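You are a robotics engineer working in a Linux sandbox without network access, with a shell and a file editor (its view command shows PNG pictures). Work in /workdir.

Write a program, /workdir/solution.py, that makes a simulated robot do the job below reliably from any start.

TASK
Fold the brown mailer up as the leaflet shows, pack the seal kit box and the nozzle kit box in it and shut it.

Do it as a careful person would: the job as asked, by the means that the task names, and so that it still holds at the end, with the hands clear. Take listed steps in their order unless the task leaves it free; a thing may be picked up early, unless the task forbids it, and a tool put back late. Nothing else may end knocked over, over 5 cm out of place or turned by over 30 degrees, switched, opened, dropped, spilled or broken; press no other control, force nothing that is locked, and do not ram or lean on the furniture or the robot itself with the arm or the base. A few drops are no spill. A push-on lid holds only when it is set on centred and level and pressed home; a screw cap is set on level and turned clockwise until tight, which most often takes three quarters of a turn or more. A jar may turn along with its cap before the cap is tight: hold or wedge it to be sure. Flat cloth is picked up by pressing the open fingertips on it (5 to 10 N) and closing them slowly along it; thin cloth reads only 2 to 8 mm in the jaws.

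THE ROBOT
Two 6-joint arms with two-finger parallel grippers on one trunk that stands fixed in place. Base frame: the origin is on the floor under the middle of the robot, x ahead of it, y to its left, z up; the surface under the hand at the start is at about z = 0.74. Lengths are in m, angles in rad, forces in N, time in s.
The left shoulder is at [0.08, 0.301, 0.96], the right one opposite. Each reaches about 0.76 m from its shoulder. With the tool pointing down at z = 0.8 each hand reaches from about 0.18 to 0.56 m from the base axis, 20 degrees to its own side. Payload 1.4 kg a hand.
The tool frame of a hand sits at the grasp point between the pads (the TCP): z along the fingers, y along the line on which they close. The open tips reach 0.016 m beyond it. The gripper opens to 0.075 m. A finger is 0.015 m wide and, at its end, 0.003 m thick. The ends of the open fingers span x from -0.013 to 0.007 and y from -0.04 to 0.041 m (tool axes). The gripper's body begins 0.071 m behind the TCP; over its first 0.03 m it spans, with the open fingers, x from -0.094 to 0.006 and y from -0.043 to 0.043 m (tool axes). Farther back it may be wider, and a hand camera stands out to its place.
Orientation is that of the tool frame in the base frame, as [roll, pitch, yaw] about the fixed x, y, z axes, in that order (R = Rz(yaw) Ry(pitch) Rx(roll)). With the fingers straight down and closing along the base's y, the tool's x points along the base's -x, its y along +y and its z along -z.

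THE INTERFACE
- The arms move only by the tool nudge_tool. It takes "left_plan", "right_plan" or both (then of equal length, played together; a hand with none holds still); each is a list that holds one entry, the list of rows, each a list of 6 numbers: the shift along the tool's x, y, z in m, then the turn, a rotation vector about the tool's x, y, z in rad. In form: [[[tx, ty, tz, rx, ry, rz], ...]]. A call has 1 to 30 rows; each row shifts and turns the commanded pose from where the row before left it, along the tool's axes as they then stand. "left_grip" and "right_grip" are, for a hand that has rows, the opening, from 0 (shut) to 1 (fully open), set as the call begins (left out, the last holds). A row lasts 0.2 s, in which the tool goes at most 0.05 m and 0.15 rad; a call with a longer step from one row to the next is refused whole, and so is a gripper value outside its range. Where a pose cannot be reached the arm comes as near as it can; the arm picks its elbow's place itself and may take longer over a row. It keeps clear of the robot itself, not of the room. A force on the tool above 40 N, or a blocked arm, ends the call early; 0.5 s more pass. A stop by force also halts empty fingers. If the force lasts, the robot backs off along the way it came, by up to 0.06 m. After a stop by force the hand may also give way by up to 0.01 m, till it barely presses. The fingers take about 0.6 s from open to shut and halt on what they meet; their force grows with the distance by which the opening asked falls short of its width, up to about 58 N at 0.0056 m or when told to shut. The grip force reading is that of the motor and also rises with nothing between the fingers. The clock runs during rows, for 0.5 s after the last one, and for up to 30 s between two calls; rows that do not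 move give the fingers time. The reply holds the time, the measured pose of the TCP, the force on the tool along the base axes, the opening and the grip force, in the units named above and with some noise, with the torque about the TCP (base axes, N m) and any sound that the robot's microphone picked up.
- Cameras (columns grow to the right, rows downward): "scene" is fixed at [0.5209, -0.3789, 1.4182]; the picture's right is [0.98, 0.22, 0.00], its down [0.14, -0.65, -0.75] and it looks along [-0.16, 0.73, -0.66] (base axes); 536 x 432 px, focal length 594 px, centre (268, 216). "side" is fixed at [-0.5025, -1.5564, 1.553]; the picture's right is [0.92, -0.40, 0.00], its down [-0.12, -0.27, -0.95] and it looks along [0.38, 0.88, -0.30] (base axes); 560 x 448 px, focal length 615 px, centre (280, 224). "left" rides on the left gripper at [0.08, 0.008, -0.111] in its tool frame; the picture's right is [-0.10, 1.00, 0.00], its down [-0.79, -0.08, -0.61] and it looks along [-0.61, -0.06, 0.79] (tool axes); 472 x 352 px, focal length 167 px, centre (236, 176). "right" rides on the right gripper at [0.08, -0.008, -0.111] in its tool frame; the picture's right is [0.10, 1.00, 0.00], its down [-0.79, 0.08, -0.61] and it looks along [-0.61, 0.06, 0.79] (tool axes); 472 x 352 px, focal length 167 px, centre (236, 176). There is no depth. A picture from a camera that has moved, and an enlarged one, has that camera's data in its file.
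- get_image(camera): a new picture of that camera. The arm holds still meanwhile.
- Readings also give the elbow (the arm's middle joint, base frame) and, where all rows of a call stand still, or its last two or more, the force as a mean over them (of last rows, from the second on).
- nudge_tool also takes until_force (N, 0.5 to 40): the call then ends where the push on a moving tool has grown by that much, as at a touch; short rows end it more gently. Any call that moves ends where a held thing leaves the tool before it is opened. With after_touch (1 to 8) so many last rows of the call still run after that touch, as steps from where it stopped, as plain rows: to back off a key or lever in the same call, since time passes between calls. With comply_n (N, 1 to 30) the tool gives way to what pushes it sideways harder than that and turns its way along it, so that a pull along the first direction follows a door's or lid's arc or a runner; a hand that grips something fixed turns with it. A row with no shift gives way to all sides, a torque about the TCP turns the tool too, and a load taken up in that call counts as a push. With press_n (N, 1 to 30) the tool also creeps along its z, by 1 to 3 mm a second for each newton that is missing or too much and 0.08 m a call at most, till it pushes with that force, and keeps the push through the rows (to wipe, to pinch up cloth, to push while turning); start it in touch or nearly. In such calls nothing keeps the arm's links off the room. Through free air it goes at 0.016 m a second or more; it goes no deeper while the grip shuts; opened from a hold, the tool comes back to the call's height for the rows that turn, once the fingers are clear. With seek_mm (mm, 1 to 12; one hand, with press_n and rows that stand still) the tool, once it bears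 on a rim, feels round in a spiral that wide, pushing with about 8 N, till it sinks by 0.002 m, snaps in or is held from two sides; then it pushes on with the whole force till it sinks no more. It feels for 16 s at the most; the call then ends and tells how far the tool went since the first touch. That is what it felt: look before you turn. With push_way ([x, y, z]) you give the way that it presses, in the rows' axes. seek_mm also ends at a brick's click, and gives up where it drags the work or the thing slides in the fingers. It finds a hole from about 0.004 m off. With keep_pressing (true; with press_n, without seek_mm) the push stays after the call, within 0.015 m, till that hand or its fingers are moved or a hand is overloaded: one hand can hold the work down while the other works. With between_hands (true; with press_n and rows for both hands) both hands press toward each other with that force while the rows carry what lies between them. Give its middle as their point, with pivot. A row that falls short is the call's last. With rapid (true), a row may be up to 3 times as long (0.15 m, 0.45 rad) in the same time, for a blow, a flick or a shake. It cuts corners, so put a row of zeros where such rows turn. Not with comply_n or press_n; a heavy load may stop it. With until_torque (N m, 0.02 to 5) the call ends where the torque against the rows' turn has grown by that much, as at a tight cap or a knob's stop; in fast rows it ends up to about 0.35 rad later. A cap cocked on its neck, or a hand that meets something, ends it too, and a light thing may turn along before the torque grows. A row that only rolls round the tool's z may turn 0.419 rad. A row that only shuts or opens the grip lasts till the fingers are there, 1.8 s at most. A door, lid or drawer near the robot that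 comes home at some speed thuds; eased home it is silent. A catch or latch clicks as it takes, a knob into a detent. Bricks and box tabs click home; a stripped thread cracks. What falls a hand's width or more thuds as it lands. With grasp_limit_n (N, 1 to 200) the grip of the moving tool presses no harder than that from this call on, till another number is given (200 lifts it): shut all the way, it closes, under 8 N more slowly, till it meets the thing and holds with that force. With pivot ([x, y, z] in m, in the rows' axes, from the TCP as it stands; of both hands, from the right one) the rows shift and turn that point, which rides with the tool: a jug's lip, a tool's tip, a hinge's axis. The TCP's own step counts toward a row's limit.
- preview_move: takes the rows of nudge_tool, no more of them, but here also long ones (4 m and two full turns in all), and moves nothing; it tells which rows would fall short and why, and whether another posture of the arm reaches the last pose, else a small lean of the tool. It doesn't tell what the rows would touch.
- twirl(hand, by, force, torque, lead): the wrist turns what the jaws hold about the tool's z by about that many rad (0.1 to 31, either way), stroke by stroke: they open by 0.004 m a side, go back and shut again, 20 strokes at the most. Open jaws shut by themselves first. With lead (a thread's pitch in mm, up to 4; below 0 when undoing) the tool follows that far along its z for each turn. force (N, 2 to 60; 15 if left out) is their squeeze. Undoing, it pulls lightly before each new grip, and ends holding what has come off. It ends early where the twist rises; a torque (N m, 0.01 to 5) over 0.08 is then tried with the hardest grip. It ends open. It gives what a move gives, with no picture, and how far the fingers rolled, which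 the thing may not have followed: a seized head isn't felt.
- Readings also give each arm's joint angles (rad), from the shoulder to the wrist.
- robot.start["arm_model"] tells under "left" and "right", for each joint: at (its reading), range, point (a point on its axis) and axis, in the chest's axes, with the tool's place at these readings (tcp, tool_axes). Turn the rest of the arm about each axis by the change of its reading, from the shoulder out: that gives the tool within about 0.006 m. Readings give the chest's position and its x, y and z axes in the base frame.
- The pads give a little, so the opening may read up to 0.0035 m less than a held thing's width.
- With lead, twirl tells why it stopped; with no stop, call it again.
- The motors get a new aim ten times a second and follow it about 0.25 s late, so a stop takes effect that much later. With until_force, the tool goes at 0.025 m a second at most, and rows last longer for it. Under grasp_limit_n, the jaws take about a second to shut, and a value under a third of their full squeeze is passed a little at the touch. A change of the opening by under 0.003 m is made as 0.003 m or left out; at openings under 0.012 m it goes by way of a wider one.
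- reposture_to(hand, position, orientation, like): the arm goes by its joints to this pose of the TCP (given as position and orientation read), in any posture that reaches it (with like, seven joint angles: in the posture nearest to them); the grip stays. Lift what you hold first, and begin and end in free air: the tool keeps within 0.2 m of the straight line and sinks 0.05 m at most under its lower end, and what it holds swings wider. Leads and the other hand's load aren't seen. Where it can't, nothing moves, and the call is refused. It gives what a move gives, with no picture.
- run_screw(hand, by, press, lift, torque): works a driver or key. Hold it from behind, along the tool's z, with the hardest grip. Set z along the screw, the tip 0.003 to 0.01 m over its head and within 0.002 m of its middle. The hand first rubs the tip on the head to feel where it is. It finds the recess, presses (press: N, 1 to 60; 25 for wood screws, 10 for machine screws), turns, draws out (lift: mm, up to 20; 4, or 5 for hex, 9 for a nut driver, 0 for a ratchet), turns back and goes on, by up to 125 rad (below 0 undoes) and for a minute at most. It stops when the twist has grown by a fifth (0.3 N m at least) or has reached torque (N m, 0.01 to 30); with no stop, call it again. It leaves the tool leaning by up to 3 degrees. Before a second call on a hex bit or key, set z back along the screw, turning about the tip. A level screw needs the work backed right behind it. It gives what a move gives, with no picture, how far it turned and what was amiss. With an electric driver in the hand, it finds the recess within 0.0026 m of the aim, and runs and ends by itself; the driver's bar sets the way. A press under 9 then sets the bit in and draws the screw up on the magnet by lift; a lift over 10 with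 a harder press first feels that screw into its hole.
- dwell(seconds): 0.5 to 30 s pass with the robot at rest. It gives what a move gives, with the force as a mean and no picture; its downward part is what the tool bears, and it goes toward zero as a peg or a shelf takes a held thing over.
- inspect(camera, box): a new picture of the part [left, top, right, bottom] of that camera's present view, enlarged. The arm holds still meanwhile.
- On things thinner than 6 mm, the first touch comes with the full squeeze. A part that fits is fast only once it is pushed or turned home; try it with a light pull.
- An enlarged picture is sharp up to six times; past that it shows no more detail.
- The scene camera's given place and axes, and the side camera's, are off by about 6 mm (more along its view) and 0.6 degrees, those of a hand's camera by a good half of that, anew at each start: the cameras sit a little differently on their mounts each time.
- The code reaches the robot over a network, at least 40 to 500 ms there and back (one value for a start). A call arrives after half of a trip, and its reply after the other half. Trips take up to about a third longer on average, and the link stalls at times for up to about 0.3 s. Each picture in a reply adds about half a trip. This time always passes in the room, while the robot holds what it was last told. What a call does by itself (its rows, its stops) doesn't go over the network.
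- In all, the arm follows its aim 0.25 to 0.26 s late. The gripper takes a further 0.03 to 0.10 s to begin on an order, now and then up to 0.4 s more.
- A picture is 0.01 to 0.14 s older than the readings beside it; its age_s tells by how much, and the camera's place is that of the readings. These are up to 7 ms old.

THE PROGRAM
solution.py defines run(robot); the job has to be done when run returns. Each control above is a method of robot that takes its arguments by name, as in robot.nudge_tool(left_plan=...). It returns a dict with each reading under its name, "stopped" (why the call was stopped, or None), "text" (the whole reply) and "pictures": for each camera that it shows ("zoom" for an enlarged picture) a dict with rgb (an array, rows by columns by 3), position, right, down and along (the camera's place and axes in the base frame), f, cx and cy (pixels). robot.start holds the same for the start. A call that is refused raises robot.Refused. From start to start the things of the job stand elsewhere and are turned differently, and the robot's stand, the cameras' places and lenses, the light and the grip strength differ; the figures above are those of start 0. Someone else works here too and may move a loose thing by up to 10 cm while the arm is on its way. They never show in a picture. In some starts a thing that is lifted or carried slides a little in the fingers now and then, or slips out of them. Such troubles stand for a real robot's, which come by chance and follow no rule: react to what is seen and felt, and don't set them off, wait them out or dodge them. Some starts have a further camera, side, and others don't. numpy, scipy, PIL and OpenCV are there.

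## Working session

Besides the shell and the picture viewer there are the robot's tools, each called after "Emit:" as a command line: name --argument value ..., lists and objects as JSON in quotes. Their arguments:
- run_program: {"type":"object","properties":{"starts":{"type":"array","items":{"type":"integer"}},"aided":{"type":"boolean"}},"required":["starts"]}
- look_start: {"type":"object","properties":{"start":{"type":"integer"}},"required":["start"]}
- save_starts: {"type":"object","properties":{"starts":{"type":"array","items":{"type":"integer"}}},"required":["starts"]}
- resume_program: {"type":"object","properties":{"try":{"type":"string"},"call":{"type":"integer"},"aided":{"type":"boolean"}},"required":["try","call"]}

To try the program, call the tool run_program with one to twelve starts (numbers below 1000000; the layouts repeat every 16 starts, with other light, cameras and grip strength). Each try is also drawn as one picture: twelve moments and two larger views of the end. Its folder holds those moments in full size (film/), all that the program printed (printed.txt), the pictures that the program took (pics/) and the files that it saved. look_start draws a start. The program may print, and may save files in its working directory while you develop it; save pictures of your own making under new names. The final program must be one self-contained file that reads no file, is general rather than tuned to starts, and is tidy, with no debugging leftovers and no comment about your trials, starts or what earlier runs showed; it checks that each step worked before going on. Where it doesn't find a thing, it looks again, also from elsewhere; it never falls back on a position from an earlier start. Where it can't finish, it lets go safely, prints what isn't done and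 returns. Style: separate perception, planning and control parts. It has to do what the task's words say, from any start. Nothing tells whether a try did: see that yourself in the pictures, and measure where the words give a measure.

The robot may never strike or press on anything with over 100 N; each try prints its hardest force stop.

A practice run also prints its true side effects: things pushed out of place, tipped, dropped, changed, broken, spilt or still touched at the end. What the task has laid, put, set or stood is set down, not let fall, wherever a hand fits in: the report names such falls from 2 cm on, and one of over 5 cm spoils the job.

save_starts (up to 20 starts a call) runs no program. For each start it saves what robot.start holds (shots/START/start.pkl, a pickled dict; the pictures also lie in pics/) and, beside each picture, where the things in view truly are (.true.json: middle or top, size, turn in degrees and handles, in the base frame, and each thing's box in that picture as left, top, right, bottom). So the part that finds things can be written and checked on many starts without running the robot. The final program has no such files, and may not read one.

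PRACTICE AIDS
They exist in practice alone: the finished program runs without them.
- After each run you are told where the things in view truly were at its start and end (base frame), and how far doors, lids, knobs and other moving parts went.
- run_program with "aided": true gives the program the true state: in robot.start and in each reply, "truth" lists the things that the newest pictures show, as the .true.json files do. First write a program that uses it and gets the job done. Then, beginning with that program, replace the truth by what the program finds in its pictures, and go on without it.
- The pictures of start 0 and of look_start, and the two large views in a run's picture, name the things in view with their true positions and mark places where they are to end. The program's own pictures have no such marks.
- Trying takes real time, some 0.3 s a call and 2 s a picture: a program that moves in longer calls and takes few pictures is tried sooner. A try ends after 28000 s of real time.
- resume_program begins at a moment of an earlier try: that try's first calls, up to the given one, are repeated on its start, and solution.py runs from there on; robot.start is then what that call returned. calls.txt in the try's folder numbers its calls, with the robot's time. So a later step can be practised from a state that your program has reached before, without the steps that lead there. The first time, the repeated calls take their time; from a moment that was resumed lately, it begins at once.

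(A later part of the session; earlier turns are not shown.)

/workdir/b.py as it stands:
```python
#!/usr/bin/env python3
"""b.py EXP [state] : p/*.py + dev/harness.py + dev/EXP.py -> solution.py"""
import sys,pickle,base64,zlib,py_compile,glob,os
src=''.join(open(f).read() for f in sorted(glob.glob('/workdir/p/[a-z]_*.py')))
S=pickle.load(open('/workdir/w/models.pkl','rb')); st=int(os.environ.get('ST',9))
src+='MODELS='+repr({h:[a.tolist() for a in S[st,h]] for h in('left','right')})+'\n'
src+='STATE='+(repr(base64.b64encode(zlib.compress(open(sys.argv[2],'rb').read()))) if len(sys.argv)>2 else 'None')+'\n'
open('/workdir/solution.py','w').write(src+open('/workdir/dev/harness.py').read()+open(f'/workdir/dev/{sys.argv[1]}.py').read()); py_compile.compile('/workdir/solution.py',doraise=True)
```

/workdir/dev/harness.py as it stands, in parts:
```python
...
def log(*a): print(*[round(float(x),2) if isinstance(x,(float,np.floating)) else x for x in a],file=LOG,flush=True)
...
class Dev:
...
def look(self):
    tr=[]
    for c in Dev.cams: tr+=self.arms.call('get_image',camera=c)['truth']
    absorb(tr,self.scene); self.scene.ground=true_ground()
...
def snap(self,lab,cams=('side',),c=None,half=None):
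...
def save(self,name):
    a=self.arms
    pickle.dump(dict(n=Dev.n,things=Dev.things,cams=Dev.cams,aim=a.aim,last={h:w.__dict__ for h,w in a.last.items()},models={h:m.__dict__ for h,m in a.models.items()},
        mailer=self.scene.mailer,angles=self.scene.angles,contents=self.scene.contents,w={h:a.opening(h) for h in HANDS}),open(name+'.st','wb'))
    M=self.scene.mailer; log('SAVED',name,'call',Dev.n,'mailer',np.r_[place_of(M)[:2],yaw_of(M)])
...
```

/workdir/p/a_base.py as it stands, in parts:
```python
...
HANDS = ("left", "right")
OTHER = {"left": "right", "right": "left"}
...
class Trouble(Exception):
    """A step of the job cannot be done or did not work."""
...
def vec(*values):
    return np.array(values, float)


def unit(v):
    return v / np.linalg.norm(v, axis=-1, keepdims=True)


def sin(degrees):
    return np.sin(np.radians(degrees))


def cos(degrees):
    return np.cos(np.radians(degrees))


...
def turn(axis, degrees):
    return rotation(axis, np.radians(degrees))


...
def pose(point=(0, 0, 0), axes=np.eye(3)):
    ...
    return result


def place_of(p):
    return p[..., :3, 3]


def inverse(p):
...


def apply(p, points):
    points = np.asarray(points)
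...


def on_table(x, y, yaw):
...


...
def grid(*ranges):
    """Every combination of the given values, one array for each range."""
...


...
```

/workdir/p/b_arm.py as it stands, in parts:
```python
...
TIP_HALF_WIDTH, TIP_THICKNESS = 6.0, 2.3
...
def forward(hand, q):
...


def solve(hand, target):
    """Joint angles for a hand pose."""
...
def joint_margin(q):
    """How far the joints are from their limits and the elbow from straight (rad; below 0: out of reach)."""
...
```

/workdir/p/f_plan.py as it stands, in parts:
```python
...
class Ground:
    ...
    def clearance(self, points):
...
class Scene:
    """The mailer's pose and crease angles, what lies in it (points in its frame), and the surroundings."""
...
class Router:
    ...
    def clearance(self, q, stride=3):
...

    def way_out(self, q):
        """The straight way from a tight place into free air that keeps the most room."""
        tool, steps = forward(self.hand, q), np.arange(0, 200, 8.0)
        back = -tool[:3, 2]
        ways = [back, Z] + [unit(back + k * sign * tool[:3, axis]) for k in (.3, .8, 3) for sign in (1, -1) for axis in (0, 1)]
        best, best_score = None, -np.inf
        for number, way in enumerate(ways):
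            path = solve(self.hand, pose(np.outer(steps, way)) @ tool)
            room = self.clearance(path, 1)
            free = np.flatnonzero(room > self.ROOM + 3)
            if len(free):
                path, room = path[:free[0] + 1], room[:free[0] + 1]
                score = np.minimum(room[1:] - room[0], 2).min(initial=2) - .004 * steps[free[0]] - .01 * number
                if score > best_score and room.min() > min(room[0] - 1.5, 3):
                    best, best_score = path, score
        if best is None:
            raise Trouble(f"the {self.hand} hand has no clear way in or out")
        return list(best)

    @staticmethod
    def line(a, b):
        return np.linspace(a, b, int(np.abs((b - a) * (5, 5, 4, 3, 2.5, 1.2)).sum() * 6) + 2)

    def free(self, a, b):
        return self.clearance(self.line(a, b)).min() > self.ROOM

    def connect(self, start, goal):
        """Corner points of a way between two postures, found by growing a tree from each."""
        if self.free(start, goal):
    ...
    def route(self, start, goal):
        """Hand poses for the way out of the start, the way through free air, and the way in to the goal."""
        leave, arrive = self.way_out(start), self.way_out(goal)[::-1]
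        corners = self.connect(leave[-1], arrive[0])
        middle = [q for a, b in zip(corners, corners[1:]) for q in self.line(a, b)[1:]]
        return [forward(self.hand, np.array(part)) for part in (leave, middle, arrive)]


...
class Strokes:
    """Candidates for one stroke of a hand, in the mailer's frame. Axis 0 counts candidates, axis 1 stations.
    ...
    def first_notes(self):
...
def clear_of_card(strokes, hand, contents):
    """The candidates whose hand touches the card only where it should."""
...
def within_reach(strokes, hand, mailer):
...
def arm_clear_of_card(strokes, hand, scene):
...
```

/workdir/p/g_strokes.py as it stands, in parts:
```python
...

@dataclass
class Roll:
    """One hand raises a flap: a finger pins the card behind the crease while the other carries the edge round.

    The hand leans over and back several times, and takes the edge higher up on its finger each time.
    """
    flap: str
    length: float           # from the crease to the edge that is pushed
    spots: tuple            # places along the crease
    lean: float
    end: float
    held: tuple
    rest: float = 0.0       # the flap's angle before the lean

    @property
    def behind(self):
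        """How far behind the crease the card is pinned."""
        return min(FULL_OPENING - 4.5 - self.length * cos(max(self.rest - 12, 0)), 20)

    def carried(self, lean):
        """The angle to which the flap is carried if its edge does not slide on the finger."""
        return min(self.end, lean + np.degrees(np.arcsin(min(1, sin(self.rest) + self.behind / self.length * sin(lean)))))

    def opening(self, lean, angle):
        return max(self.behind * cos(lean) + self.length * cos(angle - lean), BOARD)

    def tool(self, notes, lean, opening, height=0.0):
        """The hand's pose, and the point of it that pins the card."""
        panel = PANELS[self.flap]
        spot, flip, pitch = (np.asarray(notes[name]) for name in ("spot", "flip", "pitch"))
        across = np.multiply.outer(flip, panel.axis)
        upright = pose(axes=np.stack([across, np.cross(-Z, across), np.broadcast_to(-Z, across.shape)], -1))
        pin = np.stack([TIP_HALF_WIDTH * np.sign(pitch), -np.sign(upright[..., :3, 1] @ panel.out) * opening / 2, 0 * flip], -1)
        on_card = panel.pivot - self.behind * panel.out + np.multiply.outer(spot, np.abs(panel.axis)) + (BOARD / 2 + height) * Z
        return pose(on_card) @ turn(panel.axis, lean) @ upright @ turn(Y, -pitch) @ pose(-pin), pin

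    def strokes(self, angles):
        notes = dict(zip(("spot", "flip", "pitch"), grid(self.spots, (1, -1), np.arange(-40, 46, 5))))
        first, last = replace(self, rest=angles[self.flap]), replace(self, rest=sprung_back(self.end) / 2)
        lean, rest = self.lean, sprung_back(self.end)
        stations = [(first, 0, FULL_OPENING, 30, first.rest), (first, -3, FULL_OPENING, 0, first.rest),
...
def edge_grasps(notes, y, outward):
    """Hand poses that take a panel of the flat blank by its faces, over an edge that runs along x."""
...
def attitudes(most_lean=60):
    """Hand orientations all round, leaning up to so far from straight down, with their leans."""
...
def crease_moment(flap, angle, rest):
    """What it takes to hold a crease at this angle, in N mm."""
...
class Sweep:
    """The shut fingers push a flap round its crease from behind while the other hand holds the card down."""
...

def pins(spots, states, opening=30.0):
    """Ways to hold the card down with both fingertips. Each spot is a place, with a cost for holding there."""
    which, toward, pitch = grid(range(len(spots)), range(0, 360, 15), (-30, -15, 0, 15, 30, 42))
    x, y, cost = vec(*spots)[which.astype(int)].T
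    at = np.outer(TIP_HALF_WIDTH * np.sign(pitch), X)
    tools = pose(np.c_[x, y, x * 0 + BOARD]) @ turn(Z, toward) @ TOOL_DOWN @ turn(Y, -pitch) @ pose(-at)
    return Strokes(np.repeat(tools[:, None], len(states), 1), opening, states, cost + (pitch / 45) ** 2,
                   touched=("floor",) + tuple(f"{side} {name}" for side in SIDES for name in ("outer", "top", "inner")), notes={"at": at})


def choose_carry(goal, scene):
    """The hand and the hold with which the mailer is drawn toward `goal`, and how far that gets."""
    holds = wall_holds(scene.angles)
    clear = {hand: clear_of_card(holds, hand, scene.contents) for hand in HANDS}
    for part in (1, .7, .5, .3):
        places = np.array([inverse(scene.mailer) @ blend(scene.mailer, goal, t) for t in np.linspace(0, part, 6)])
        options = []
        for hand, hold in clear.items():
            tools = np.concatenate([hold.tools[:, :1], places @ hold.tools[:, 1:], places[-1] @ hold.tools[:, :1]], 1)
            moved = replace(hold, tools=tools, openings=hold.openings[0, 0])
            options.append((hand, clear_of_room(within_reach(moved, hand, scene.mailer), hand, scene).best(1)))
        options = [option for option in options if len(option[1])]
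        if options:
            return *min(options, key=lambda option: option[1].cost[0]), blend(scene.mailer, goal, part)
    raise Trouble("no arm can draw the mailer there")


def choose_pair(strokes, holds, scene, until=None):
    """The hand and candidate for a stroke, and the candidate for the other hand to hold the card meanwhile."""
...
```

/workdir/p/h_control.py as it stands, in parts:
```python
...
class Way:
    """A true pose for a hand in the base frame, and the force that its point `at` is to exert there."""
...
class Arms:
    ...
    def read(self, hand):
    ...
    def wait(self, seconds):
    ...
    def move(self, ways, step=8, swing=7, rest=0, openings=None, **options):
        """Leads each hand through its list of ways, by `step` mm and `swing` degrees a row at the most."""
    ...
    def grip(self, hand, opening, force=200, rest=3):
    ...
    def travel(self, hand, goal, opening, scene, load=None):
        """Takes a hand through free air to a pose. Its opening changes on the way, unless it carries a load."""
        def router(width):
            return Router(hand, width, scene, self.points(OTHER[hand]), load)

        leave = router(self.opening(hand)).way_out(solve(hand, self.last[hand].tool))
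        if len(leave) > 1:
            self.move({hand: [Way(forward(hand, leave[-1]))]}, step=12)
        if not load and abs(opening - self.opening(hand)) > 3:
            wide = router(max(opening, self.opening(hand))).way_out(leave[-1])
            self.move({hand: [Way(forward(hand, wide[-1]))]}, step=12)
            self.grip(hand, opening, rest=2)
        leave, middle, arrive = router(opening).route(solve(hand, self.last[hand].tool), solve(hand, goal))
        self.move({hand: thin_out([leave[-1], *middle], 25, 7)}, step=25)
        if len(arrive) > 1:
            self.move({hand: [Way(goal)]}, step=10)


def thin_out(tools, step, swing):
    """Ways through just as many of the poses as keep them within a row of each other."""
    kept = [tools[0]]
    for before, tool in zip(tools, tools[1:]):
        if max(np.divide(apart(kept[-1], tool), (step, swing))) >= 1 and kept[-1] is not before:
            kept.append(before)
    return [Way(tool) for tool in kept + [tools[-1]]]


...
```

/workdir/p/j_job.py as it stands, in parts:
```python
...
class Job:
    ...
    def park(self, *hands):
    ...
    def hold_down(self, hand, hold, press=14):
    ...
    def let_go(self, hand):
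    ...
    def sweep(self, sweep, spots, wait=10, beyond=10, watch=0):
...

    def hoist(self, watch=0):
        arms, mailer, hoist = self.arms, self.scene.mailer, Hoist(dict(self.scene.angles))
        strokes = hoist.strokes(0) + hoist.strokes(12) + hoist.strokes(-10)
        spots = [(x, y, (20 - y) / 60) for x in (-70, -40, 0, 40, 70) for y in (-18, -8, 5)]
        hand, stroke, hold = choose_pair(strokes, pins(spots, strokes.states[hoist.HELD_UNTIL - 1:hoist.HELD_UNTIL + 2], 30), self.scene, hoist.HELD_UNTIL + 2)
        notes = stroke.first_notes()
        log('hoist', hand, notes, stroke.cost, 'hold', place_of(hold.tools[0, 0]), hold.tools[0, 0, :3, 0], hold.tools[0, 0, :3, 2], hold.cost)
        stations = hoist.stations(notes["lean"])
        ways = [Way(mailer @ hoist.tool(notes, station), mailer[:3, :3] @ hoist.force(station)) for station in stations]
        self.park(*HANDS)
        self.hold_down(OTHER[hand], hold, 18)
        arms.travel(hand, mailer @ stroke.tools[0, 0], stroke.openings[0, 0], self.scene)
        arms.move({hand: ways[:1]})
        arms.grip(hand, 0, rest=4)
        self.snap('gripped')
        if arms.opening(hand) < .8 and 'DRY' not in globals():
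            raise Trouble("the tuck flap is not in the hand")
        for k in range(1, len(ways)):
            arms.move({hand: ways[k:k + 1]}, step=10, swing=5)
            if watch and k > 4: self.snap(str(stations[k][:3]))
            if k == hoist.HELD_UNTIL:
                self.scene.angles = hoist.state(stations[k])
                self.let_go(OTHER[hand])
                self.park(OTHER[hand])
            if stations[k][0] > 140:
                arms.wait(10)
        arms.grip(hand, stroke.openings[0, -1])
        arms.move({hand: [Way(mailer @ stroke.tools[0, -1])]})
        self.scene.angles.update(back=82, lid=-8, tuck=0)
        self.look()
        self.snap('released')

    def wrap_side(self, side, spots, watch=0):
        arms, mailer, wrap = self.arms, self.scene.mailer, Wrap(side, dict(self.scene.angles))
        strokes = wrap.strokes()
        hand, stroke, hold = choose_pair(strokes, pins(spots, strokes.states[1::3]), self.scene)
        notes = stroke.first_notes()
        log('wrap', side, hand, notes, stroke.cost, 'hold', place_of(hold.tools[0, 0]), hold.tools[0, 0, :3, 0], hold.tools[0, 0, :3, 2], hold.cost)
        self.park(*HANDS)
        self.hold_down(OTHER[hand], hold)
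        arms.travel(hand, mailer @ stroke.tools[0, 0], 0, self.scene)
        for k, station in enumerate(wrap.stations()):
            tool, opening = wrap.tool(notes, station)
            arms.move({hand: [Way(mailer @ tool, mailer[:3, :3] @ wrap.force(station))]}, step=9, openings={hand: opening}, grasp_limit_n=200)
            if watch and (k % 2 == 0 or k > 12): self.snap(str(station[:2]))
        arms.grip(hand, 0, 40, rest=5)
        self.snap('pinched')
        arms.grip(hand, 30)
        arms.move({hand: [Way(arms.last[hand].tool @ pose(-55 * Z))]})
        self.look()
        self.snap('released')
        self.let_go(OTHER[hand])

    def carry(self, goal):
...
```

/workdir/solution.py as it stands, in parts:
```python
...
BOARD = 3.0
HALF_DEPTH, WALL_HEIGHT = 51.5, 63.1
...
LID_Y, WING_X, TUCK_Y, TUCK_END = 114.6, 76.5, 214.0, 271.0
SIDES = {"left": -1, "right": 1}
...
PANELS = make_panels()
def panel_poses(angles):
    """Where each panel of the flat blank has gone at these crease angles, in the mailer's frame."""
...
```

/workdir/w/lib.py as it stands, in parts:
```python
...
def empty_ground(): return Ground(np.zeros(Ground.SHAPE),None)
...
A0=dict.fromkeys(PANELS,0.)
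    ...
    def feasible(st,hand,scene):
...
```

```bash
cd /workdir; python3 - <<'E'
s=open('/workdir/p/g_strokes.py').read()
a=s.index('@dataclass\nclass Hoist'); b=s.index('@dataclass\nclass Wrap')
s=s[:a]+'''@dataclass
class Hoist:
    """One hand draws the lid and the back wall up by the raised tuck flap, takes the lid itself and bows the wall over."""
    angles: dict
    SHALLOW, DEEP = 30, 77  # how far from the tuck flap's edge the fingertips are
    UPRIGHT, BOWED = 6, 8   # the stations at which the hold changes and at which the other hand leaves the floor
    PRESS = 9

    def stations(self, lean):
        """Angles of back wall, lid and tuck flap, the depth of the hold, and the pull along the lid."""
        draw = [(self.angles["back"], 0, lean, 0), (15, 6, lean, 2), (35, 7, lean, 4), (55, 7, lean, 5), (72, 7, lean / 2, 5), (86, 4, 0, 4)]
        bow = [(86, 4), (97, -7), (108, -16), (125, -20), (145, -20), (115, -15), (88, -8)]
        return ([(back, lid, 90 + lean - back - lid, self.SHALLOW, pull) for back, lid, lean, pull in draw]
                + [(back, lid, 0, self.DEEP, 0) for back, lid in bow])

    def state(self, station):
        return {**self.angles, **dict(zip(("back", "lid", "tuck"), station))}

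    def tool(self, notes, station):
        return panel_poses(self.state(station))["tuck"] @ edge_grasps(notes, TUCK_END - station[3], 1)

    def force(self, station, returning=False):
        """The force to exert, and a point on its line."""
        back, lid, _, depth, pull = station
        poses = panel_poses(self.state(station))
        moment = (.4 if returning else 1.2) * crease_moment("back", back, 0)
        if depth == self.SHALLOW:
            return apply(turn(X, back + lid), (0, pull, moment / (TUCK_Y - HALF_DEPTH) * (pull > 0))), apply(poses["tuck"], PANELS["tuck"].pivot)
        press = np.interp(back, (86, 105), (1, self.PRESS)) * (.5 if returning else 1)
        forward_push = max((moment - 3 * lid + press * WALL_HEIGHT * cos(back)) / (WALL_HEIGHT * sin(back)), 0)
        return vec(0, -forward_push, -press), apply(poses["lid"], PANELS["lid"].pivot)

    def strokes(self, lean):
        notes = dict(zip(("x", "flip", "pitch"), grid((-30, 0, 30), (1, -1), (-30, -15, 0, 15, 30))))
        notes["lean"] = np.full(len(notes["x"]), float(lean))
        stations = self.stations(lean)
        stations = stations[:1] + stations + stations[-1:]
        tools = np.stack([self.tool(notes, station) for station in stations], 1)
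        tools[:, 0] = tools[:, 0] @ pose(-(self.SHALLOW + 10) * Z)
        tools[:, -1] = tools[:, -1] @ pose(-(self.DEEP + 5) * Z)
        return Strokes(tools, [56, 56] + [BOARD] * (len(stations) - 3) + [40], [self.state(station) for station in stations],
                       (notes["pitch"] / 20) ** 2 + (notes["x"] / 40) ** 2 + (lean / 30) ** 2, held=("tuck", "lid"), notes=notes)


'''+s[b:]
open('/workdir/p/g_strokes.py','w').write(s)
s=open('/workdir/p/j_job.py').read()
a=s.index('    def hoist('); b=s.index('    def wrap_side')
s=s[:a]+'''    def hoist(self, watch=0):
        arms, mailer, hoist = self.arms, self.scene.mailer, Hoist(dict(self.scene.angles))
        strokes = hoist.strokes(0) + hoist.strokes(12) + hoist.strokes(-10)
        spots = [(x, y, (20 - y) / 60) for x in (-70, -40, 0, 40, 70) for y in (-30, -18, -8)]
        hand, stroke, hold = choose_pair(strokes, pins(spots, strokes.states[hoist.UPRIGHT:hoist.BOWED + 2]), self.scene, hoist.BOWED + 2)
        notes = stroke.first_notes()
        log('hoist', hand, notes, stroke.cost, 'hold', place_of(hold.tools[0, 0]), hold.tools[0, 0, :3, 0], hold.tools[0, 0, :3, 2], hold.cost)
        stations = hoist.stations(notes["lean"])

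        def way(number):
            tool = hoist.tool(notes, stations[number])
            force, through = hoist.force(stations[number], stations[number][0] < stations[number - 1][0] and number > 0)
            return Way(mailer @ tool, mailer[:3, :3] @ force, apply(inverse(tool), through))

        self.park(*HANDS)
        self.hold_down(OTHER[hand], hold, 18)
        arms.travel(hand, mailer @ stroke.tools[0, 0], stroke.openings[0, 0], self.scene)
        arms.move({hand: [way(0)]})
        arms.grip(hand, 0, rest=4)
        if arms.opening(hand) < .8 and 'DRY' not in globals():
            raise Trouble("the tuck flap is not in the hand")
        arms.move({hand: [way(k) for k in range(1, hoist.UPRIGHT)]}, step=10, swing=5)
        if watch: self.snap('upright')
        arms.move({hand: [replace(way(hoist.UPRIGHT - 1), force=way(hoist.UPRIGHT).force * .5)]})
        arms.grip(hand, 13, rest=2)
        arms.move({hand: [replace(way(hoist.UPRIGHT), force=way(hoist.UPRIGHT).force * .5)]})
        if watch: self.snap('deep')
        arms.grip(hand, 0, rest=3)
        for k in range(hoist.UPRIGHT, len(stations)):
            arms.move({hand: [way(k)]}, step=8, swing=5)
            if watch: self.snap(str(stations[k][:3]))
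            if k == hoist.BOWED:
                self.scene.angles = hoist.state(stations[k])
                self.let_go(OTHER[hand])
                self.park(OTHER[hand])
            if stations[k][0] > 140:
                arms.wait(10)
        arms.grip(hand, stroke.openings[0, -1])
        arms.move({hand: [Way(mailer @ stroke.tools[0, -1])]})
        self.scene.angles.update(back=82, lid=-8, tuck=15)
        self.look()
        self.snap('released')

'''+s[b:]
open('/workdir/p/j_job.py','w').write(s)
E
cat > dev/e4.py <<'E'
def main(j):
    j.hoist(1); j.save('back')
    if j.scene.angles['back']<65: return
    Dev.c,Dev.half=(0,0,60),150
    j.carry(on_table(400,-20,-92)); j.save('carried')
    for name in ('left back ear','right back ear','left front ear','right front ear'):
        s=SIDES[name.split()[0]]; y=-1 if 'front' in name else 1
        spots=[(-s*x,yy,x/200) for x in(0,40,70) for yy in(-15,0)]+[(-s*120,-10,.8)]
        j.sweep(Sweep(name,((s*120,68*y),(s*120,78*y)),140,dict(j.scene.angles),88,.6),spots)
    j.park(*HANDS); j.snap('ears',('side','scene')); j.save('ears')
E
./b.py e4 runs/035_start9/tuck.st && ./dry.py | cut -c1-200
```

```text
   options left 0 [] 0
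   options right 8 [2.8] 6
hoist right {'x': 30.0, 'flip': 1.0, 'pitch': -15.0, 'lean': 0.0} [3.] hold [-70. -30.   3.] [ 1. -0. -0.] [-0.  0. -1.] [3.5]
ABORT the left hand has no clear way in or out
took 3.01
```

```bash
cd /workdir; python3 - <<'E'
s=open('/workdir/p/g_strokes.py').read()
a=s.index('def pins('); b=s.index('def choose_carry')
s=s[:a]+'''def pins(spots, states):
    """Ways to hold the card down with the shut fingertips. Each spot is a point, with a cost for holding there."""
    axes, lean = (values[::2] for values in attitudes(40))
    spot, which = (values.astype(int) for values in grid(range(len(spots)), range(len(axes))))
    spots, axes = vec(*spots)[spot], axes[which]
    corner = -np.clip(axes[:, 2, :3] * 8, -1, 1) * (TIP_HALF_WIDTH, TIP_THICKNESS, 0)
    tools = pose(spots[:, :3], axes) @ pose(-corner)
    return Strokes(np.repeat(tools[:, None], len(states), 1), 0, states, spots[:, 3] + (lean[which] / 45) ** 2,
                   touched=("floor",) + tuple(f"{side} {name}" for side in SIDES for name in ("outer", "top", "inner")), notes={"at": corner})


'''+s[b:]
open('/workdir/p/g_strokes.py','w').write(s)
s=open('/workdir/p/j_job.py').read()
s=s.replace("[(x, y, (20 - y) / 60) for x in (-70, -40, 0, 40, 70) for y in (-30, -18, -8)]","[(x, y, BOARD, (20 - y) / 60) for x in (-60, 0, 60) for y in (-15, 0)]")
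open('/workdir/p/j_job.py','w').write(s)
E
sed -i 's/spots=.*/spots=[(-s*x,-5,3,x\/200) for x in(0,35,70)]+[(-s*120,-10,3,.8)]/' dev/e4.py
./b.py e4 runs/035_start9/tuck.st && ./dry.py | cut -c1-200
cat > w/u5.py <<'E'
exec(open('/workdir/w/lib.py').read())
A={**A0,'front':79,'tuck':83,'left inner':30,'right inner':30}
H=Hoist(A); st=H.strokes(0); sc=Scene(on_table(378,-37,-137),A,empty_ground())
a=within_reach(st,'right',sc.mailer); 
for k in range(len(a)):
    b=a[k:k+1]; q=solve('right',sc.mailer@b.tools[0]); c=clear_of_card(b,'right',sc.contents)
    print({n:float(v[0]) for n,v in b.notes.items()},b.cost,joint_margin(q).argmin(),joint_margin(q).min().round(2),c.cost,arm_clear_of_card(c,'right',sc).cost if len(c) else '')
E
python3 w/u5.py
```

```text
   options left 0 [] 0
   options right 8 [2.8] 36
hoist right {'x': 30.0, 'flip': 1.0, 'pitch': -15.0, 'lean': 0.0} [3.] hold [-55.  -12.9   4.3] [ 1.  -0.   0.1] [ 0.1  0.3 -0.9] [1.4]
SAVED back call 151 mailer [ 377.9  -36.8 -137. ]
carry left {'x': -28.0, 'flip': -1.0, 'pitch': 0.0} [0.1]
SAVED carried call 165 mailer [400. -20. -92.]
   options left 66 [0.8] 214
   options right 0 [] 0
sweep left back ear left [-120.   78.] 0.2 z [ 0.6  0.2 -0.8] x [ 0.6 -0.7  0.3] [0.8] hold [64.5 -6.   6.2] [ 0.7  0.5 -0.4] [0.8]
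   options left 0 [] 0
   options right 24 [1.] 197
sweep right back ear right [120.  78.] 0.2 z [-0.6  0.2 -0.8] x [-0.6 -0.7  0.3] [1.] hold [-114.1   -8.2    4. ] [-1.   0.  -0.1] [0.9]
ABORT the right hand has no clear way in or out
took 9.98

{'x': -30.0, 'flip': 1.0, 'pitch': -30.0, 'lean': 0.0} [2.81] 3 0.53 [] 
{'x': -30.0, 'flip': 1.0, 'pitch': -15.0, 'lean': 0.0} [1.21] 14 0.23 [3.07] [3.07]
{'x': 0.0, 'flip': 1.0, 'pitch': -30.0, 'lean': 0.0} [2.25] 3 0.61 [] 
{'x': 0.0, 'flip': 1.0, 'pitch': -15.0, 'lean': 0.0} [0.56] 14 0.3 [2.79] [2.79]
{'x': 30.0, 'flip': 1.0, 'pitch': -30.0, 'lean': 0.0} [2.81] 3 0.67 [3.89] [3.89]
{'x': 30.0, 'flip': 1.0, 'pitch': -15.0, 'lean': 0.0} [1.12] 14 0.34 [2.99] [2.99]
```

```bash
cd /workdir; python3 - <<'E'
s=open('/workdir/p/f_plan.py').read()
a=s.index('    def way_out('); b=s.index('    @staticmethod\n    def line')
s=s[:a]+'''    def way_out(self, q, bends=2):
        """Corner points of the way from a tight place into free air that keeps the most room, in few straight pieces."""
        tool, steps = forward(self.hand, q), np.arange(0, 160, 6.0)
        here = self.clearance(q[None], 1)[0]
        if here > self.ROOM + 3:
            return [q]
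        ways = vec(*[(0, 0, -1)] + [way for way in itertools.product((0, 1, -1), (0, 1, -1), (-3, -1.2, -.3)) if any(way[:2])])
        ways = np.vstack([unit(ways) @ tool[:3, :3].T, Z])
        paths = solve(self.hand, pose(ways[:, None] * steps[:, None]) @ tool)
        room = np.array([self.clearance(path, 1) for path in paths])
        least = np.minimum.accumulate(np.c_[room[:, 1], room[:, 1:]], 1)
        score = np.minimum(least - here, 2) - .004 * steps - .1 * np.linalg.norm(ways - ways[0], axis=1)[:, None]
        usable = least > min(here - 1.5, 3)
        done = usable & (room > self.ROOM + 3)
        if done.any():
            return [q, paths.reshape(-1, 6)[np.where(done, score, -np.inf).argmax()]]
        usable[:, :2] = False
        if not bends or not usable.any():
            raise Trouble(f"the {self.hand} hand has no clear way in or out")
        return [q] + self.way_out(paths.reshape(-1, 6)[np.where(usable, score + room + .05 * steps, -np.inf).argmax()], bends - 1)

'''+s[b:]
open('/workdir/p/f_plan.py','w').write(s)
s=open('/workdir/p/h_control.py').read()
a=s.index('        leave = router(self.opening(hand)).way_out'); b=s.index('def thin_out')
s=s[:a]+'''        def withdraw(width):
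            corners = router(width).way_out(solve(hand, self.last[hand].tool))
            if len(corners) > 1:
                self.move({hand: [Way(forward(hand, q)) for q in corners[1:]]}, step=12)

        withdraw(self.opening(hand))
        if not load and abs(opening - self.opening(hand)) > 3:
            withdraw(max(opening, self.opening(hand)))
            self.grip(hand, opening, rest=2)
        through, arrive = router(opening).route(solve(hand, self.last[hand].tool), solve(hand, goal))
        self.move({hand: thin_out(list(through), 25, 7)}, step=25)
        if len(arrive) > 1:
            self.move({hand: [Way(tool) for tool in arrive[1:]]}, step=10)


'''+s[b:]
open('/workdir/p/h_control.py','w').write(s)
s=open('/workdir/p/f_plan.py').read()
a=s.index('        """Hand poses for the way out of the start'); b=s.index('# =====',a)
s=s[:a]+'''        """Hand poses for the way through free air, and for the way in to the goal."""
        leave, arrive = self.way_out(start), self.way_out(goal)[::-1]
        corners = self.connect(leave[-1], arrive[0])
        through = leave + [q for a, b in zip(corners, corners[1:]) for q in self.line(a, b)[1:]]
        return forward(self.hand, np.array(through)), forward(self.hand, np.array(arrive))


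'''+s[b:]
open('/workdir/p/f_plan.py','w').write(s)
E
./b.py e4 runs/035_start9/tuck.st && ./dry.py | cut -c1-200 | grep -v options
```

```text
hoist right {'x': 30.0, 'flip': 1.0, 'pitch': -15.0, 'lean': 0.0} [3.] hold [-55.  -12.9   4.3] [ 1.  -0.   0.1] [ 0.1  0.3 -0.9] [1.4]
SAVED back call 149 mailer [ 377.9  -36.8 -137. ]
carry left {'x': -28.0, 'flip': -1.0, 'pitch': 0.0} [0.1]
SAVED carried call 162 mailer [400. -20. -92.]
sweep left back ear left [-120.   78.] 0.2 z [ 0.6  0.2 -0.8] x [ 0.6 -0.7  0.3] [0.8] hold [64.5 -6.   6.2] [ 0.7  0.5 -0.4] [0.8]
sweep right back ear right [120.  78.] 0.2 z [-0.6  0.2 -0.8] x [-0.6 -0.7  0.3] [1.] hold [-114.1   -8.2    4. ] [-1.   0.  -0.1] [0.9]
sweep left front ear left [-120.  -68.] 0.0 z [ 0.3 -0.  -0.9] x [ 0.8 -0.5  0.3] [0.1] hold [64.  -6.   5.2] [ 0.8  0.5 -0.3] [0.6]
sweep right front ear right [120. -68.] 0.0 z [-0.3  0.  -0.9] x [-0.8 -0.5  0.3] [0.1] hold [-116.    -9.7    3.6] [ 0.9 -0.5  0.1] [0.9]
SAVED ears call 236 mailer [400. -20. -92.]
took 14.34
```

Emit:
resume_program --try "runs/035_start9" --call 109 --aided true

```text
start 9: the program ran to its end; ended at 290 s after 40 calls; force stops 0; side effects: none; picture: runs/036_start9/film.png
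truly, at the start (base frame, m): brown mailer middle [0.389, -0.088, 0.741], turned -99.0 degrees; seal kit box middle [0.572, 0.161, 0.75], turned -174.0 degrees; brown mailer inside top [0.393, -0.089, 0.743], turned -99.0 degrees; nozzle kit box middle [0.255, -0.316, 0.75], turned -52.0 degrees; brown mailer right wall top middle [0.365, -0.241, 0.741], turned to -0.0 degrees (shut 90.0, open 0.0); brown mailer right inner wall middle [0.36, -0.275, 0.741], turned to -0.0 degrees (shut 90.0, open 0.0); brown mailer right front ear middle [0.292, -0.182, 0.741], turned to -0.0 degrees (shut 90.0, open 0.0); brown mailer right outer wall middle [0.371, -0.207, 0.741], turned to -0.0 degrees (shut 90.0, open 0.0); brown mailer right back ear middle [0.453, -0.207, 0.741], turned to 0.0 degrees (shut 90.0, open 0.0); brown mailer front wall middle [0.308, -0.075, 0.741], turned to 0.0 degrees (shut 90.0, open 0.0); inlet valve middle [0.182, -0.37, 0.753], turned -135.0 degrees; inlet valve middle [0.224, -0.412, 0.753], turned -110.0 degrees; brown mailer back wall middle [0.471, -0.101, 0.741], turned to -0.0 degrees (shut 90.0, open 0.0); inlet valve middle [0.267, -0.455, 0.753], turned -85.0 degrees; brown mailer right lid wing middle [0.536, -0.213, 0.741], turned to 0.0 degrees (shut 90.0, open 0.0); brown mailer left front ear middle [0.325, 0.031, 0.741], turned to -0.0 degrees (shut 90.0, open 0.0)
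truly, at the end (base frame, m): brown mailer middle [0.365, -0.029, 0.741], turned -137.0 degrees; seal kit box middle [0.572, 0.161, 0.75], turned -174.0 degrees; brown mailer inside top [0.368, -0.032, 0.743], turned -137.0 degrees; nozzle kit box middle [0.255, -0.316, 0.75], turned -52.0 degrees; brown mailer tuck flap middle [0.415, -0.083, 0.901], turned to -8.1 degrees (shut 90.0, open 0.0); brown mailer lid middle [0.427, -0.095, 0.825], turned to 71.3 degrees (shut 90.0, open 0.0); brown mailer right lid wing middle [0.353, -0.163, 0.825], turned to 0.7 degrees (shut 90.0, open 0.0); brown mailer left lid wing middle [0.5, -0.027, 0.825], turned to 0.2 degrees (shut 90.0, open 0.0); brown mailer back wall middle [0.418, -0.086, 0.759], turned to 34.0 degrees (shut 90.0, open 0.0); brown mailer right back ear middle [0.339, -0.158, 0.758], turned to 0.3 degrees (shut 90.0, open 0.0); brown mailer front wall middle [0.326, 0.013, 0.772], turned to 79.0 degrees (shut 90.0, open 0.0); brown mailer right outer wall middle [0.277, -0.111, 0.742], turned to 0.5 degrees (shut 90.0, open 0.0); brown mailer right front ear middle [0.247, -0.06, 0.771], turned to -0.9 degrees (shut 90.0, open 0.0); brown mailer left back ear middle [0.496, -0.011, 0.758], turned to 0.2 degrees (shut 90.0, open 0.0); brown mailer right wall top middle [0.252, -0.135, 0.742], turned to -0.2 degrees (shut 90.0, open 0.0); brown mailer right inner wall middle [0.23, -0.155, 0.757], turned to 29.7 degrees (shut 90.0, open 0.0)
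truly, parts that move: brown mailer right wall top turns from 90 (shut) to 0 (open) degrees: -0 at the start, -0.2 to 11.3 on the way, -0.2 at the end; brown mailer right inner wall turns from 90 (shut) to 0 (open) degrees: -0 at the start, -0.8 to 57.7 on the way, 29.7 at the end; brown mailer right front ear turns from 90 (shut) to 0 (open) degrees: -0 at the start, -1 to -0 on the way, -0.9 at the end; brown mailer right outer wall turns from 90 (shut) to 0 (open) degrees: -0 at the start, -0.2 to 0.5 on the way, 0.5 at the end; brown mailer right back ear turns from 90 (shut) to 0 (open) degrees: 0 at the start, 0 to 0.3 on the way, 0.3 at the end; brown mailer front wall turns from 90 (shut) to 0 (open) degrees: 0 at the start, 0 to 79.6 on the way, 79 at the end; brown mailer back wall turns from 90 (shut) to 0 (open) degrees: -0 at the start, -0.1 to 82.7 on the way, 34 at the end; brown mailer right lid wing turns from 90 (shut) to 0 (open) degrees: 0 at the start, 0 to 0.8 on the way, 0.7 at the end
```

```bash
cd /workdir; ./sh.py 5 | grep -v 'options\|ready' | cut -c1-190
```

```text
/workdir/runs/036_start9
hoist right {'x': 30.0, 'flip': 1.0, 'pitch': -15.0, 'lean': 0.0} [3.] hold [-55.  -12.9   4.3] [ 1.  -0.   0.1] [ 0.1  0.3 -0.9] [1.4]
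[120] upright L [-56.8 -19.2  -0. ] err[-1.8 -6.2 -4.3] F[-1.1 -0.2 16.4] w0.0 R [ 28.3  58.3 192.9] err[-1.7  2.4  2.1] F[-0.2  2.8 -1.3] w1.9
       dM=[-0.6  1.   0.6] tilt=0 tuck=1 front=79 back=83 lid=7 li=30
[124] deep L [-56.8 -19.1  -0.2] err[-1.8 -6.2 -4.5] F[ 0.9 -0.5 17.3] w0.0 R [ 29.2  84.  171.9] err[-0.8 28.1 28. ] F[ 2.5  5.9 10.5] w15.4
       dM=[-0.5  0.7  0.4] tilt=0 tuck=66 front=79 lid=10 back=59 li=30
[127] (86, 4, 0) L [-56.9 -19.2  -0.3] err[-1.9 -6.3 -4.6] F[-1.1  0.1 18.9] w0.0 R [ 28.9  96.5 179.3] err[-1.1 40.6 35.4] F[ 5.8  7.2 13. ] w7.0
       dM=[-0.7  0.3  0.3] tilt=0 tuck=49 front=79 lid=13 back=56 li=30
[129] (97, -7, 0) L [-56.8 -19.1  -0.3] err[-1.8 -6.2 -4.6] F[-0.5 -1.6 18.8] w0.0 R [ 29.7  83.5 166. ] err[-0.3 39.7 22.4] F[1.4 5.4 8.9] w5.6
       dM=[-0.7  0.3  0.2] tilt=0 tuck=-10 front=79 lid=89 back=21 li=30
[131] (108, -16, 0) L [-56.6 -19.2  -0.2] err[-1.6 -6.2 -4.5] F[ 0.2 -0.3 17.7] w0.0 R [ 30.5  23.7 128.6] err[  0.5  -5.6 -12.2] F[-7.   1.2  4. ] w2.9
       dM=[-0.7  0.4  0.2] tilt=0 tuck=-55 front=79 lid=116 back=30 li=30
[136] (125, -20, 0) R [ 39.8  -9.1 113.8] err[  9.8  -3.9 -16.1] F[1.4 1.7 2.3] w2.9
       dM=[ 8.4 -2.8  0.8] tilt=0 tuck=-57 lid=120 front=79 back=41 ri=30
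[138] (145, -20, 0) R [ 40.5 -52.7  79.9] err[ 10.5  -7.  -22.8] F[3.8 3.9 2.1] w3.2
       dM=[ 8.8 -8.8  0.8] tilt=0 tuck=-62 front=79 lid=122 back=64 ri=30
[141] (115, -15, 0) R [ 40.6  10.5 124.3] err[ 10.6  -0.6 -12.6] F[ 4.3 -1.  -0.6] w2.7
       dM=[ 9.1 -7.9  0.9] tilt=11 tuck=-44 lid=120 front=79 back=36 ri=30
[143] (88, -8, 0) R [ 35.   61.6 143.2] err[ 5.  -5.9  0.4] F[ 6.2 -2.4  1.4] w2.7
       dM=[ 4.3 -7.  -0.8] tilt=23 tuck=-36 lid=104 front=79 back=35 ri=30
[148] released R [ 45.4  95.  217.2] err[-1.7 -0.9 -3.6] F[-0.1 -0.4 -1.5] w39.8
       dM=[ 0.  0. -0.] tilt=0 tuck=-8 lid=71 back=34 front=79 ri=30
SAVED back call 149 mailer [ 364.9  -28.9 -137.1]
took 67.29
```

View /workdir/w/a.png

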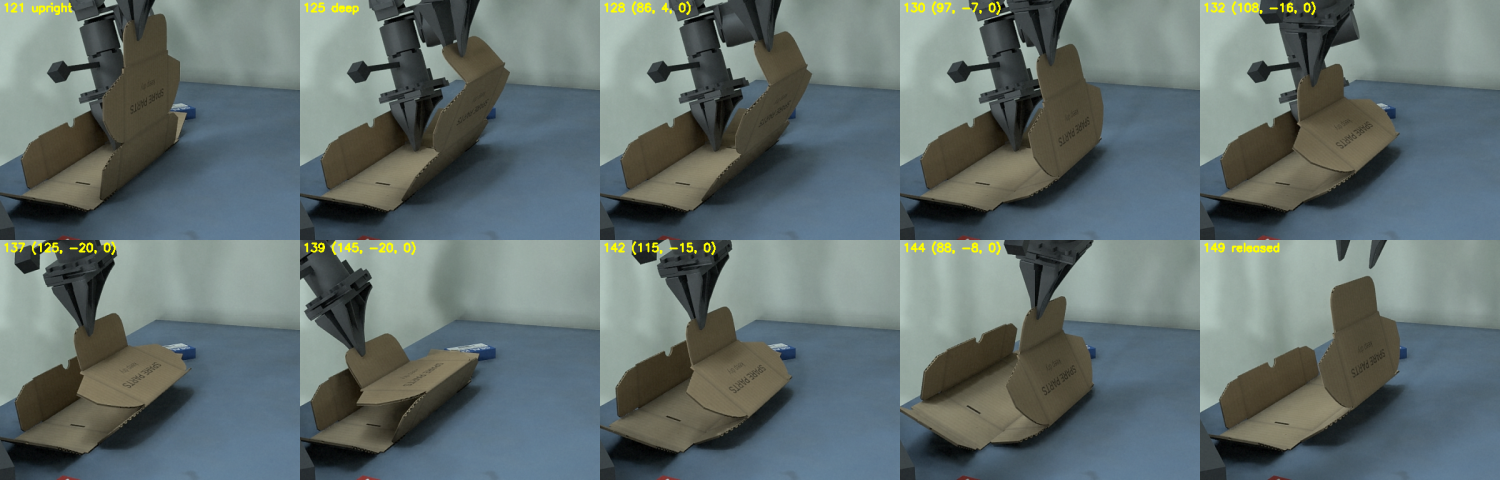

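```bash
cd /workdir
python3 - <<'E'
s=open('/workdir/p/g_strokes.py').read()
a=s.index('@dataclass\nclass Hoist'); b=s.index('@dataclass\nclass Wrap')
s=s[:a]+'''@dataclass
class Hoist:
    """One hand takes the raised tuck flap, draws the lid and the back wall up by it and bows the wall over."""
    angles: dict
    DEPTH = 30
    BOWED, FARTHEST = 7, 9  # the station from which the hand's own push keeps the floor down, and the one that is held

    def stations(self, lean):
        """Angles of back wall, lid and tuck flap, and the forces along the lid (pulling above 0) and across it."""
        way = [(self.angles["back"], 0, lean, 0, 0), (15, 6, lean, 2, .5), (35, 7, lean, 4, .7), (55, 7, lean, 4, .8), (72, 7, lean / 2, 4, 1),
               (86, 6, -10, 3, 1.5), (100, 5, -12, 0, 1.8), (114, 4, -5, -4, 1.9), (128, 4, 8, -3, 2), (147, 4, 24, -2, 2.1),
               (120, 0, 10, -2.5, 1), (100, 0, 3, -2, .3), (88, 0, 0, 0, 0)]
        return [(back, lid, 90 + lean - back - lid, pull, across) for back, lid, lean, pull, across in way]

    def state(self, station):
        return {**self.angles, **dict(zip(("back", "lid", "tuck"), station))}

    def tool(self, notes, station):
        return panel_poses(self.state(station))["tuck"] @ edge_grasps(notes, TUCK_END - self.DEPTH, 1)

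    @staticmethod
    def force(station):
        return apply(turn(X, station[0] + station[1]), (0, *station[3:]))

    def strokes(self, lean):
        notes = dict(zip(("x", "flip", "pitch"), grid((-30, 0, 30), (1, -1), (-30, -15, 0, 15, 30))))
        notes["lean"] = np.full(len(notes["x"]), float(lean))
        stations = self.stations(lean)
        stations = stations[:1] + stations + stations[-1:]
        tools = np.stack([self.tool(notes, station) for station in stations], 1)
        tools[:, [0, -1]] = tools[:, [0, -1]] @ pose(-(self.DEPTH + 10) * Z)
        return Strokes(tools, [56, 56] + [BOARD] * (len(stations) - 3) + [30], [self.state(station) for station in stations],
                       (notes["pitch"] / 30) ** 2 + (notes["x"] / 40) ** 2 + (lean / 30) ** 2, held=("tuck",), notes=notes)


'''+s[b:]
open('/workdir/p/g_strokes.py','w').write(s)
s=open('/workdir/p/j_job.py').read()
a=s.index('    def hoist('); b=s.index('    def wrap_side')
s=s[:a]+'''    def hoist(self, watch=0):
        arms, mailer, hoist = self.arms, self.scene.mailer, Hoist(dict(self.scene.angles))
        strokes = hoist.strokes(0) + hoist.strokes(12) + hoist.strokes(-10)
        spots = [(x, y, BOARD, (20 - y) / 60) for x in (-78, -45, 45, 78) for y in (-25, -8)]
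        hand, stroke, hold = choose_pair(strokes, pins(spots, strokes.states[hoist.BOWED - 1:hoist.BOWED + 2]), self.scene, hoist.BOWED + 2)
        notes = stroke.first_notes()
        log('hoist', hand, notes, stroke.cost, 'hold', place_of(hold.tools[0, 0]), hold.tools[0, 0, :3, 0], hold.tools[0, 0, :3, 2], hold.cost)
        stations = hoist.stations(notes["lean"])
        ways = [Way(mailer @ hoist.tool(notes, station), mailer[:3, :3] @ hoist.force(station), (TUCK_END - TUCK_Y - hoist.DEPTH) * Z) for station in stations]
        self.park(*HANDS)
        self.hold_down(OTHER[hand], hold, 18)
        arms.travel(hand, mailer @ stroke.tools[0, 0], stroke.openings[0, 0], self.scene)
        arms.move({hand: ways[:1]})
        arms.grip(hand, 0, rest=4)
        if arms.opening(hand) < .8 and 'DRY' not in globals():
            raise Trouble("the tuck flap is not in the hand")
        for k in range(1, len(ways)):
            arms.move({hand: ways[k:k + 1]}, step=10, swing=5)
            if watch and k > 4: self.snap(str(stations[k][:3]))
            if k == hoist.BOWED:
                self.scene.angles = hoist.state(stations[k])
                self.let_go(OTHER[hand])
                self.park(OTHER[hand])
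                if watch: self.snap('alone')
            if k == hoist.FARTHEST:
                arms.wait(10)
        arms.grip(hand, stroke.openings[0, -1])
        arms.move({hand: [Way(mailer @ stroke.tools[0, -1])]})
        self.scene.angles.update(back=82, lid=0, tuck=0)
        self.look()
        self.snap('released')

'''+s[b:]
open('/workdir/p/j_job.py','w').write(s)
E
./b.py e4 runs/035_start9/tuck.st && ./dry.py | cut -c1-200 | head -5
```

```text
   options left 0 [] 0
   options right 13 [0.2] 0
ABORT the arms cannot make the stroke together
took 0.72
```

```bash
cd /workdir; cat > w/u5.py <<'E'
exec(open('/workdir/w/lib.py').read())
A={**A0,'front':79,'tuck':83,'left inner':30,'right inner':30}
H=Hoist(A); st=H.strokes(0); sc=Scene(on_table(378,-37,-137),A,empty_ground())
_att=attitudes
attitudes=lambda m=60:_att(50)
for upto in (7,8,10):
  print('to back',st.states[upto]['back'])
  for y in(-35,-20,-5,10):
    row=[]
    for x in(-45,-80,-110,-130,-145):
        p=pins([(x,y,3,0)],st.states[6:upto+1]); c=clear_of_card(p,'left',sc.contents); f=feasible(c,'left',sc) if len(c) else c
        row.append(f'{len(c):3d}/{len(f):3d} '+(f'{f.cost[0]:.1f}' if len(f) else ' . '))
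    print(y,' | '.join(row))
E
python3 w/u5.py
```

```text
to back 100
-35  15/  3 1.0 |  16/  7 0.2 |  34/ 17 0.1 |  98/ 57 0.0 | 203/ 99 0.0
-20  14/  6 1.1 |  21/ 14 0.0 |  45/ 26 0.0 | 110/ 61 0.0 | 176/ 80 0.0
-5  11/  5 2.4 |  23/ 17 1.2 |  50/ 30 0.2 |  92/ 45 0.2 | 169/ 69 0.0
10   3/  1 4.8 |   5/  3 4.7 |  33/ 18 1.0 |  87/ 39 0.2 | 147/ 51 0.3
to back 114
-35   0/  0  .  |   0/  0  .  |   5/  4 4.6 |  51/ 29 0.4 | 149/ 65 0.0
-20   0/  0  .  |   1/  1 4.7 |  10/  6 1.3 |  68/ 34 0.3 | 131/ 52 0.5
-5   2/  0  .  |   3/  2 4.2 |  11/  8 1.5 |  53/ 21 0.8 | 120/ 40 0.3
10   0/  0  .  |   0/  0  .  |   5/  2 3.4 |  48/ 13 1.2 | 114/ 31 0.6
to back 147
-35   0/  0  .  |   0/  0  .  |   1/  1 4.6 |  35/ 17 0.9 | 121/ 46 0.8
-20   0/  0  .  |   0/  0  .  |   2/  0  .  |  42/ 19 1.8 |  94/ 27 0.8
-5   0/  0  .  |   0/  0  .  |   2/  1 5.0 |  26/  7 1.8 |  93/ 22 0.8
10   0/  0  .  |   0/  0  .  |   0/  0  .  |  13/  4 1.6 |  98/ 19 1.1
```

```bash
cd /workdir; python3 - <<'E'
s=open('/workdir/p/g_strokes.py').read()
a=s.index('    BOWED, FARTHEST = 7'); b=s.index('    def state(self, station):',a)
s=s[:a]+'''    FARTHEST = 8            # the station at which the crease is left to set

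    def stations(self, lean):
        """Angles of back wall, lid and tuck flap, and the force across the lid."""
        way = [(self.angles["back"], 0, lean, 0), (15, 6, lean, 1), (35, 7, lean, 1.2), (55, 7, lean, 1.3), (75, 7, lean / 2, 1.4),
               (95, 6, 0, 1.6), (114, 5, 5, 1.8), (130, 5, 15, 1.9), (146, 5, 28, 2), (115, 2, 12, .8), (88, 0, 0, 0)]
        return [(back, lid, 90 + lean - back - lid, force) for back, lid, lean, force in way]

'''+s[b:]
s=s.replace("        return apply(turn(X, station[0] + station[1]), (0, *station[3:]))","        return apply(turn(X, station[0] + station[1]), (0, .5, station[3]))")
open('/workdir/p/g_strokes.py','w').write(s)
s=open('/workdir/p/j_job.py').read()
s=s.replace('''        spots = [(x, y, BOARD, (20 - y) / 60) for x in (-78, -45, 45, 78) for y in (-25, -8)]
        hand, stroke, hold = choose_pair(strokes, pins(spots, strokes.states[hoist.BOWED - 1:hoist.BOWED + 2]), self.scene, hoist.BOWED + 2)
''','''        spots = [(s * x, y, BOARD, (x - 130) / 20 - y / 100) for s in (1, -1) for x in (130, 138) for y in (-32, -18)]
        hand, stroke, hold = choose_pair(strokes, pins(spots, strokes.states[6:10]), self.scene)
''')
s=s.replace('''            if k == hoist.BOWED:
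                self.scene.angles = hoist.state(stations[k])
                self.let_go(OTHER[hand])
                self.park(OTHER[hand])
                if watch: self.snap('alone')
''','').replace("if watch and k > 4:","if watch and k in (1, 3, 5, 7, 8):").replace('''        self.scene.angles.update(back=82, lid=0, tuck=0)
''','''        self.scene.angles.update(back=82, lid=0, tuck=0)
        self.let_go(OTHER[hand])
''')
open('/workdir/p/j_job.py','w').write(s)
E
./b.py e4 runs/035_start9/tuck.st && ./dry.py | cut -c1-200 | grep -v options
```

```text
hoist right {'x': 0.0, 'flip': 1.0, 'pitch': -15.0, 'lean': 0.0} [0.2] hold [-134.5  -27.7    6.2] [0.8 0.4 0.5] [ 0.3  0.4 -0.9] [1.6]
SAVED back call 141 mailer [ 377.9  -36.8 -137. ]
carry left {'x': -28.0, 'flip': -1.0, 'pitch': 0.0} [0.1]
SAVED carried call 157 mailer [400. -20. -92.]
sweep left back ear left [-120.   78.] 0.2 z [ 0.6  0.2 -0.8] x [ 0.6 -0.7  0.3] [0.7] hold [64.5 -6.   6.2] [ 0.7  0.5 -0.4] [0.8]
sweep right back ear right [120.  78.] 0.2 z [-0.6  0.2 -0.8] x [-0.6 -0.7  0.3] [0.9] hold [-116.    -9.7    3.6] [ 0.9 -0.5  0.1] [0.9]
sweep left front ear left [-120.  -68.] 0.0 z [ 0.3 -0.  -0.9] x [ 0.8 -0.5  0.3] [0.1] hold [64.  -6.   5.2] [ 0.8  0.5 -0.3] [0.6]
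sweep right front ear right [120. -68.] 0.0 z [-0.3  0.  -0.9] x [-0.9 -0.3  0.3] [0.1] hold [-115.   -13.2    4. ] [ 0.9 -0.5  0.2] [0.9]
SAVED ears call 231 mailer [400. -20. -92.]
took 13.18
```

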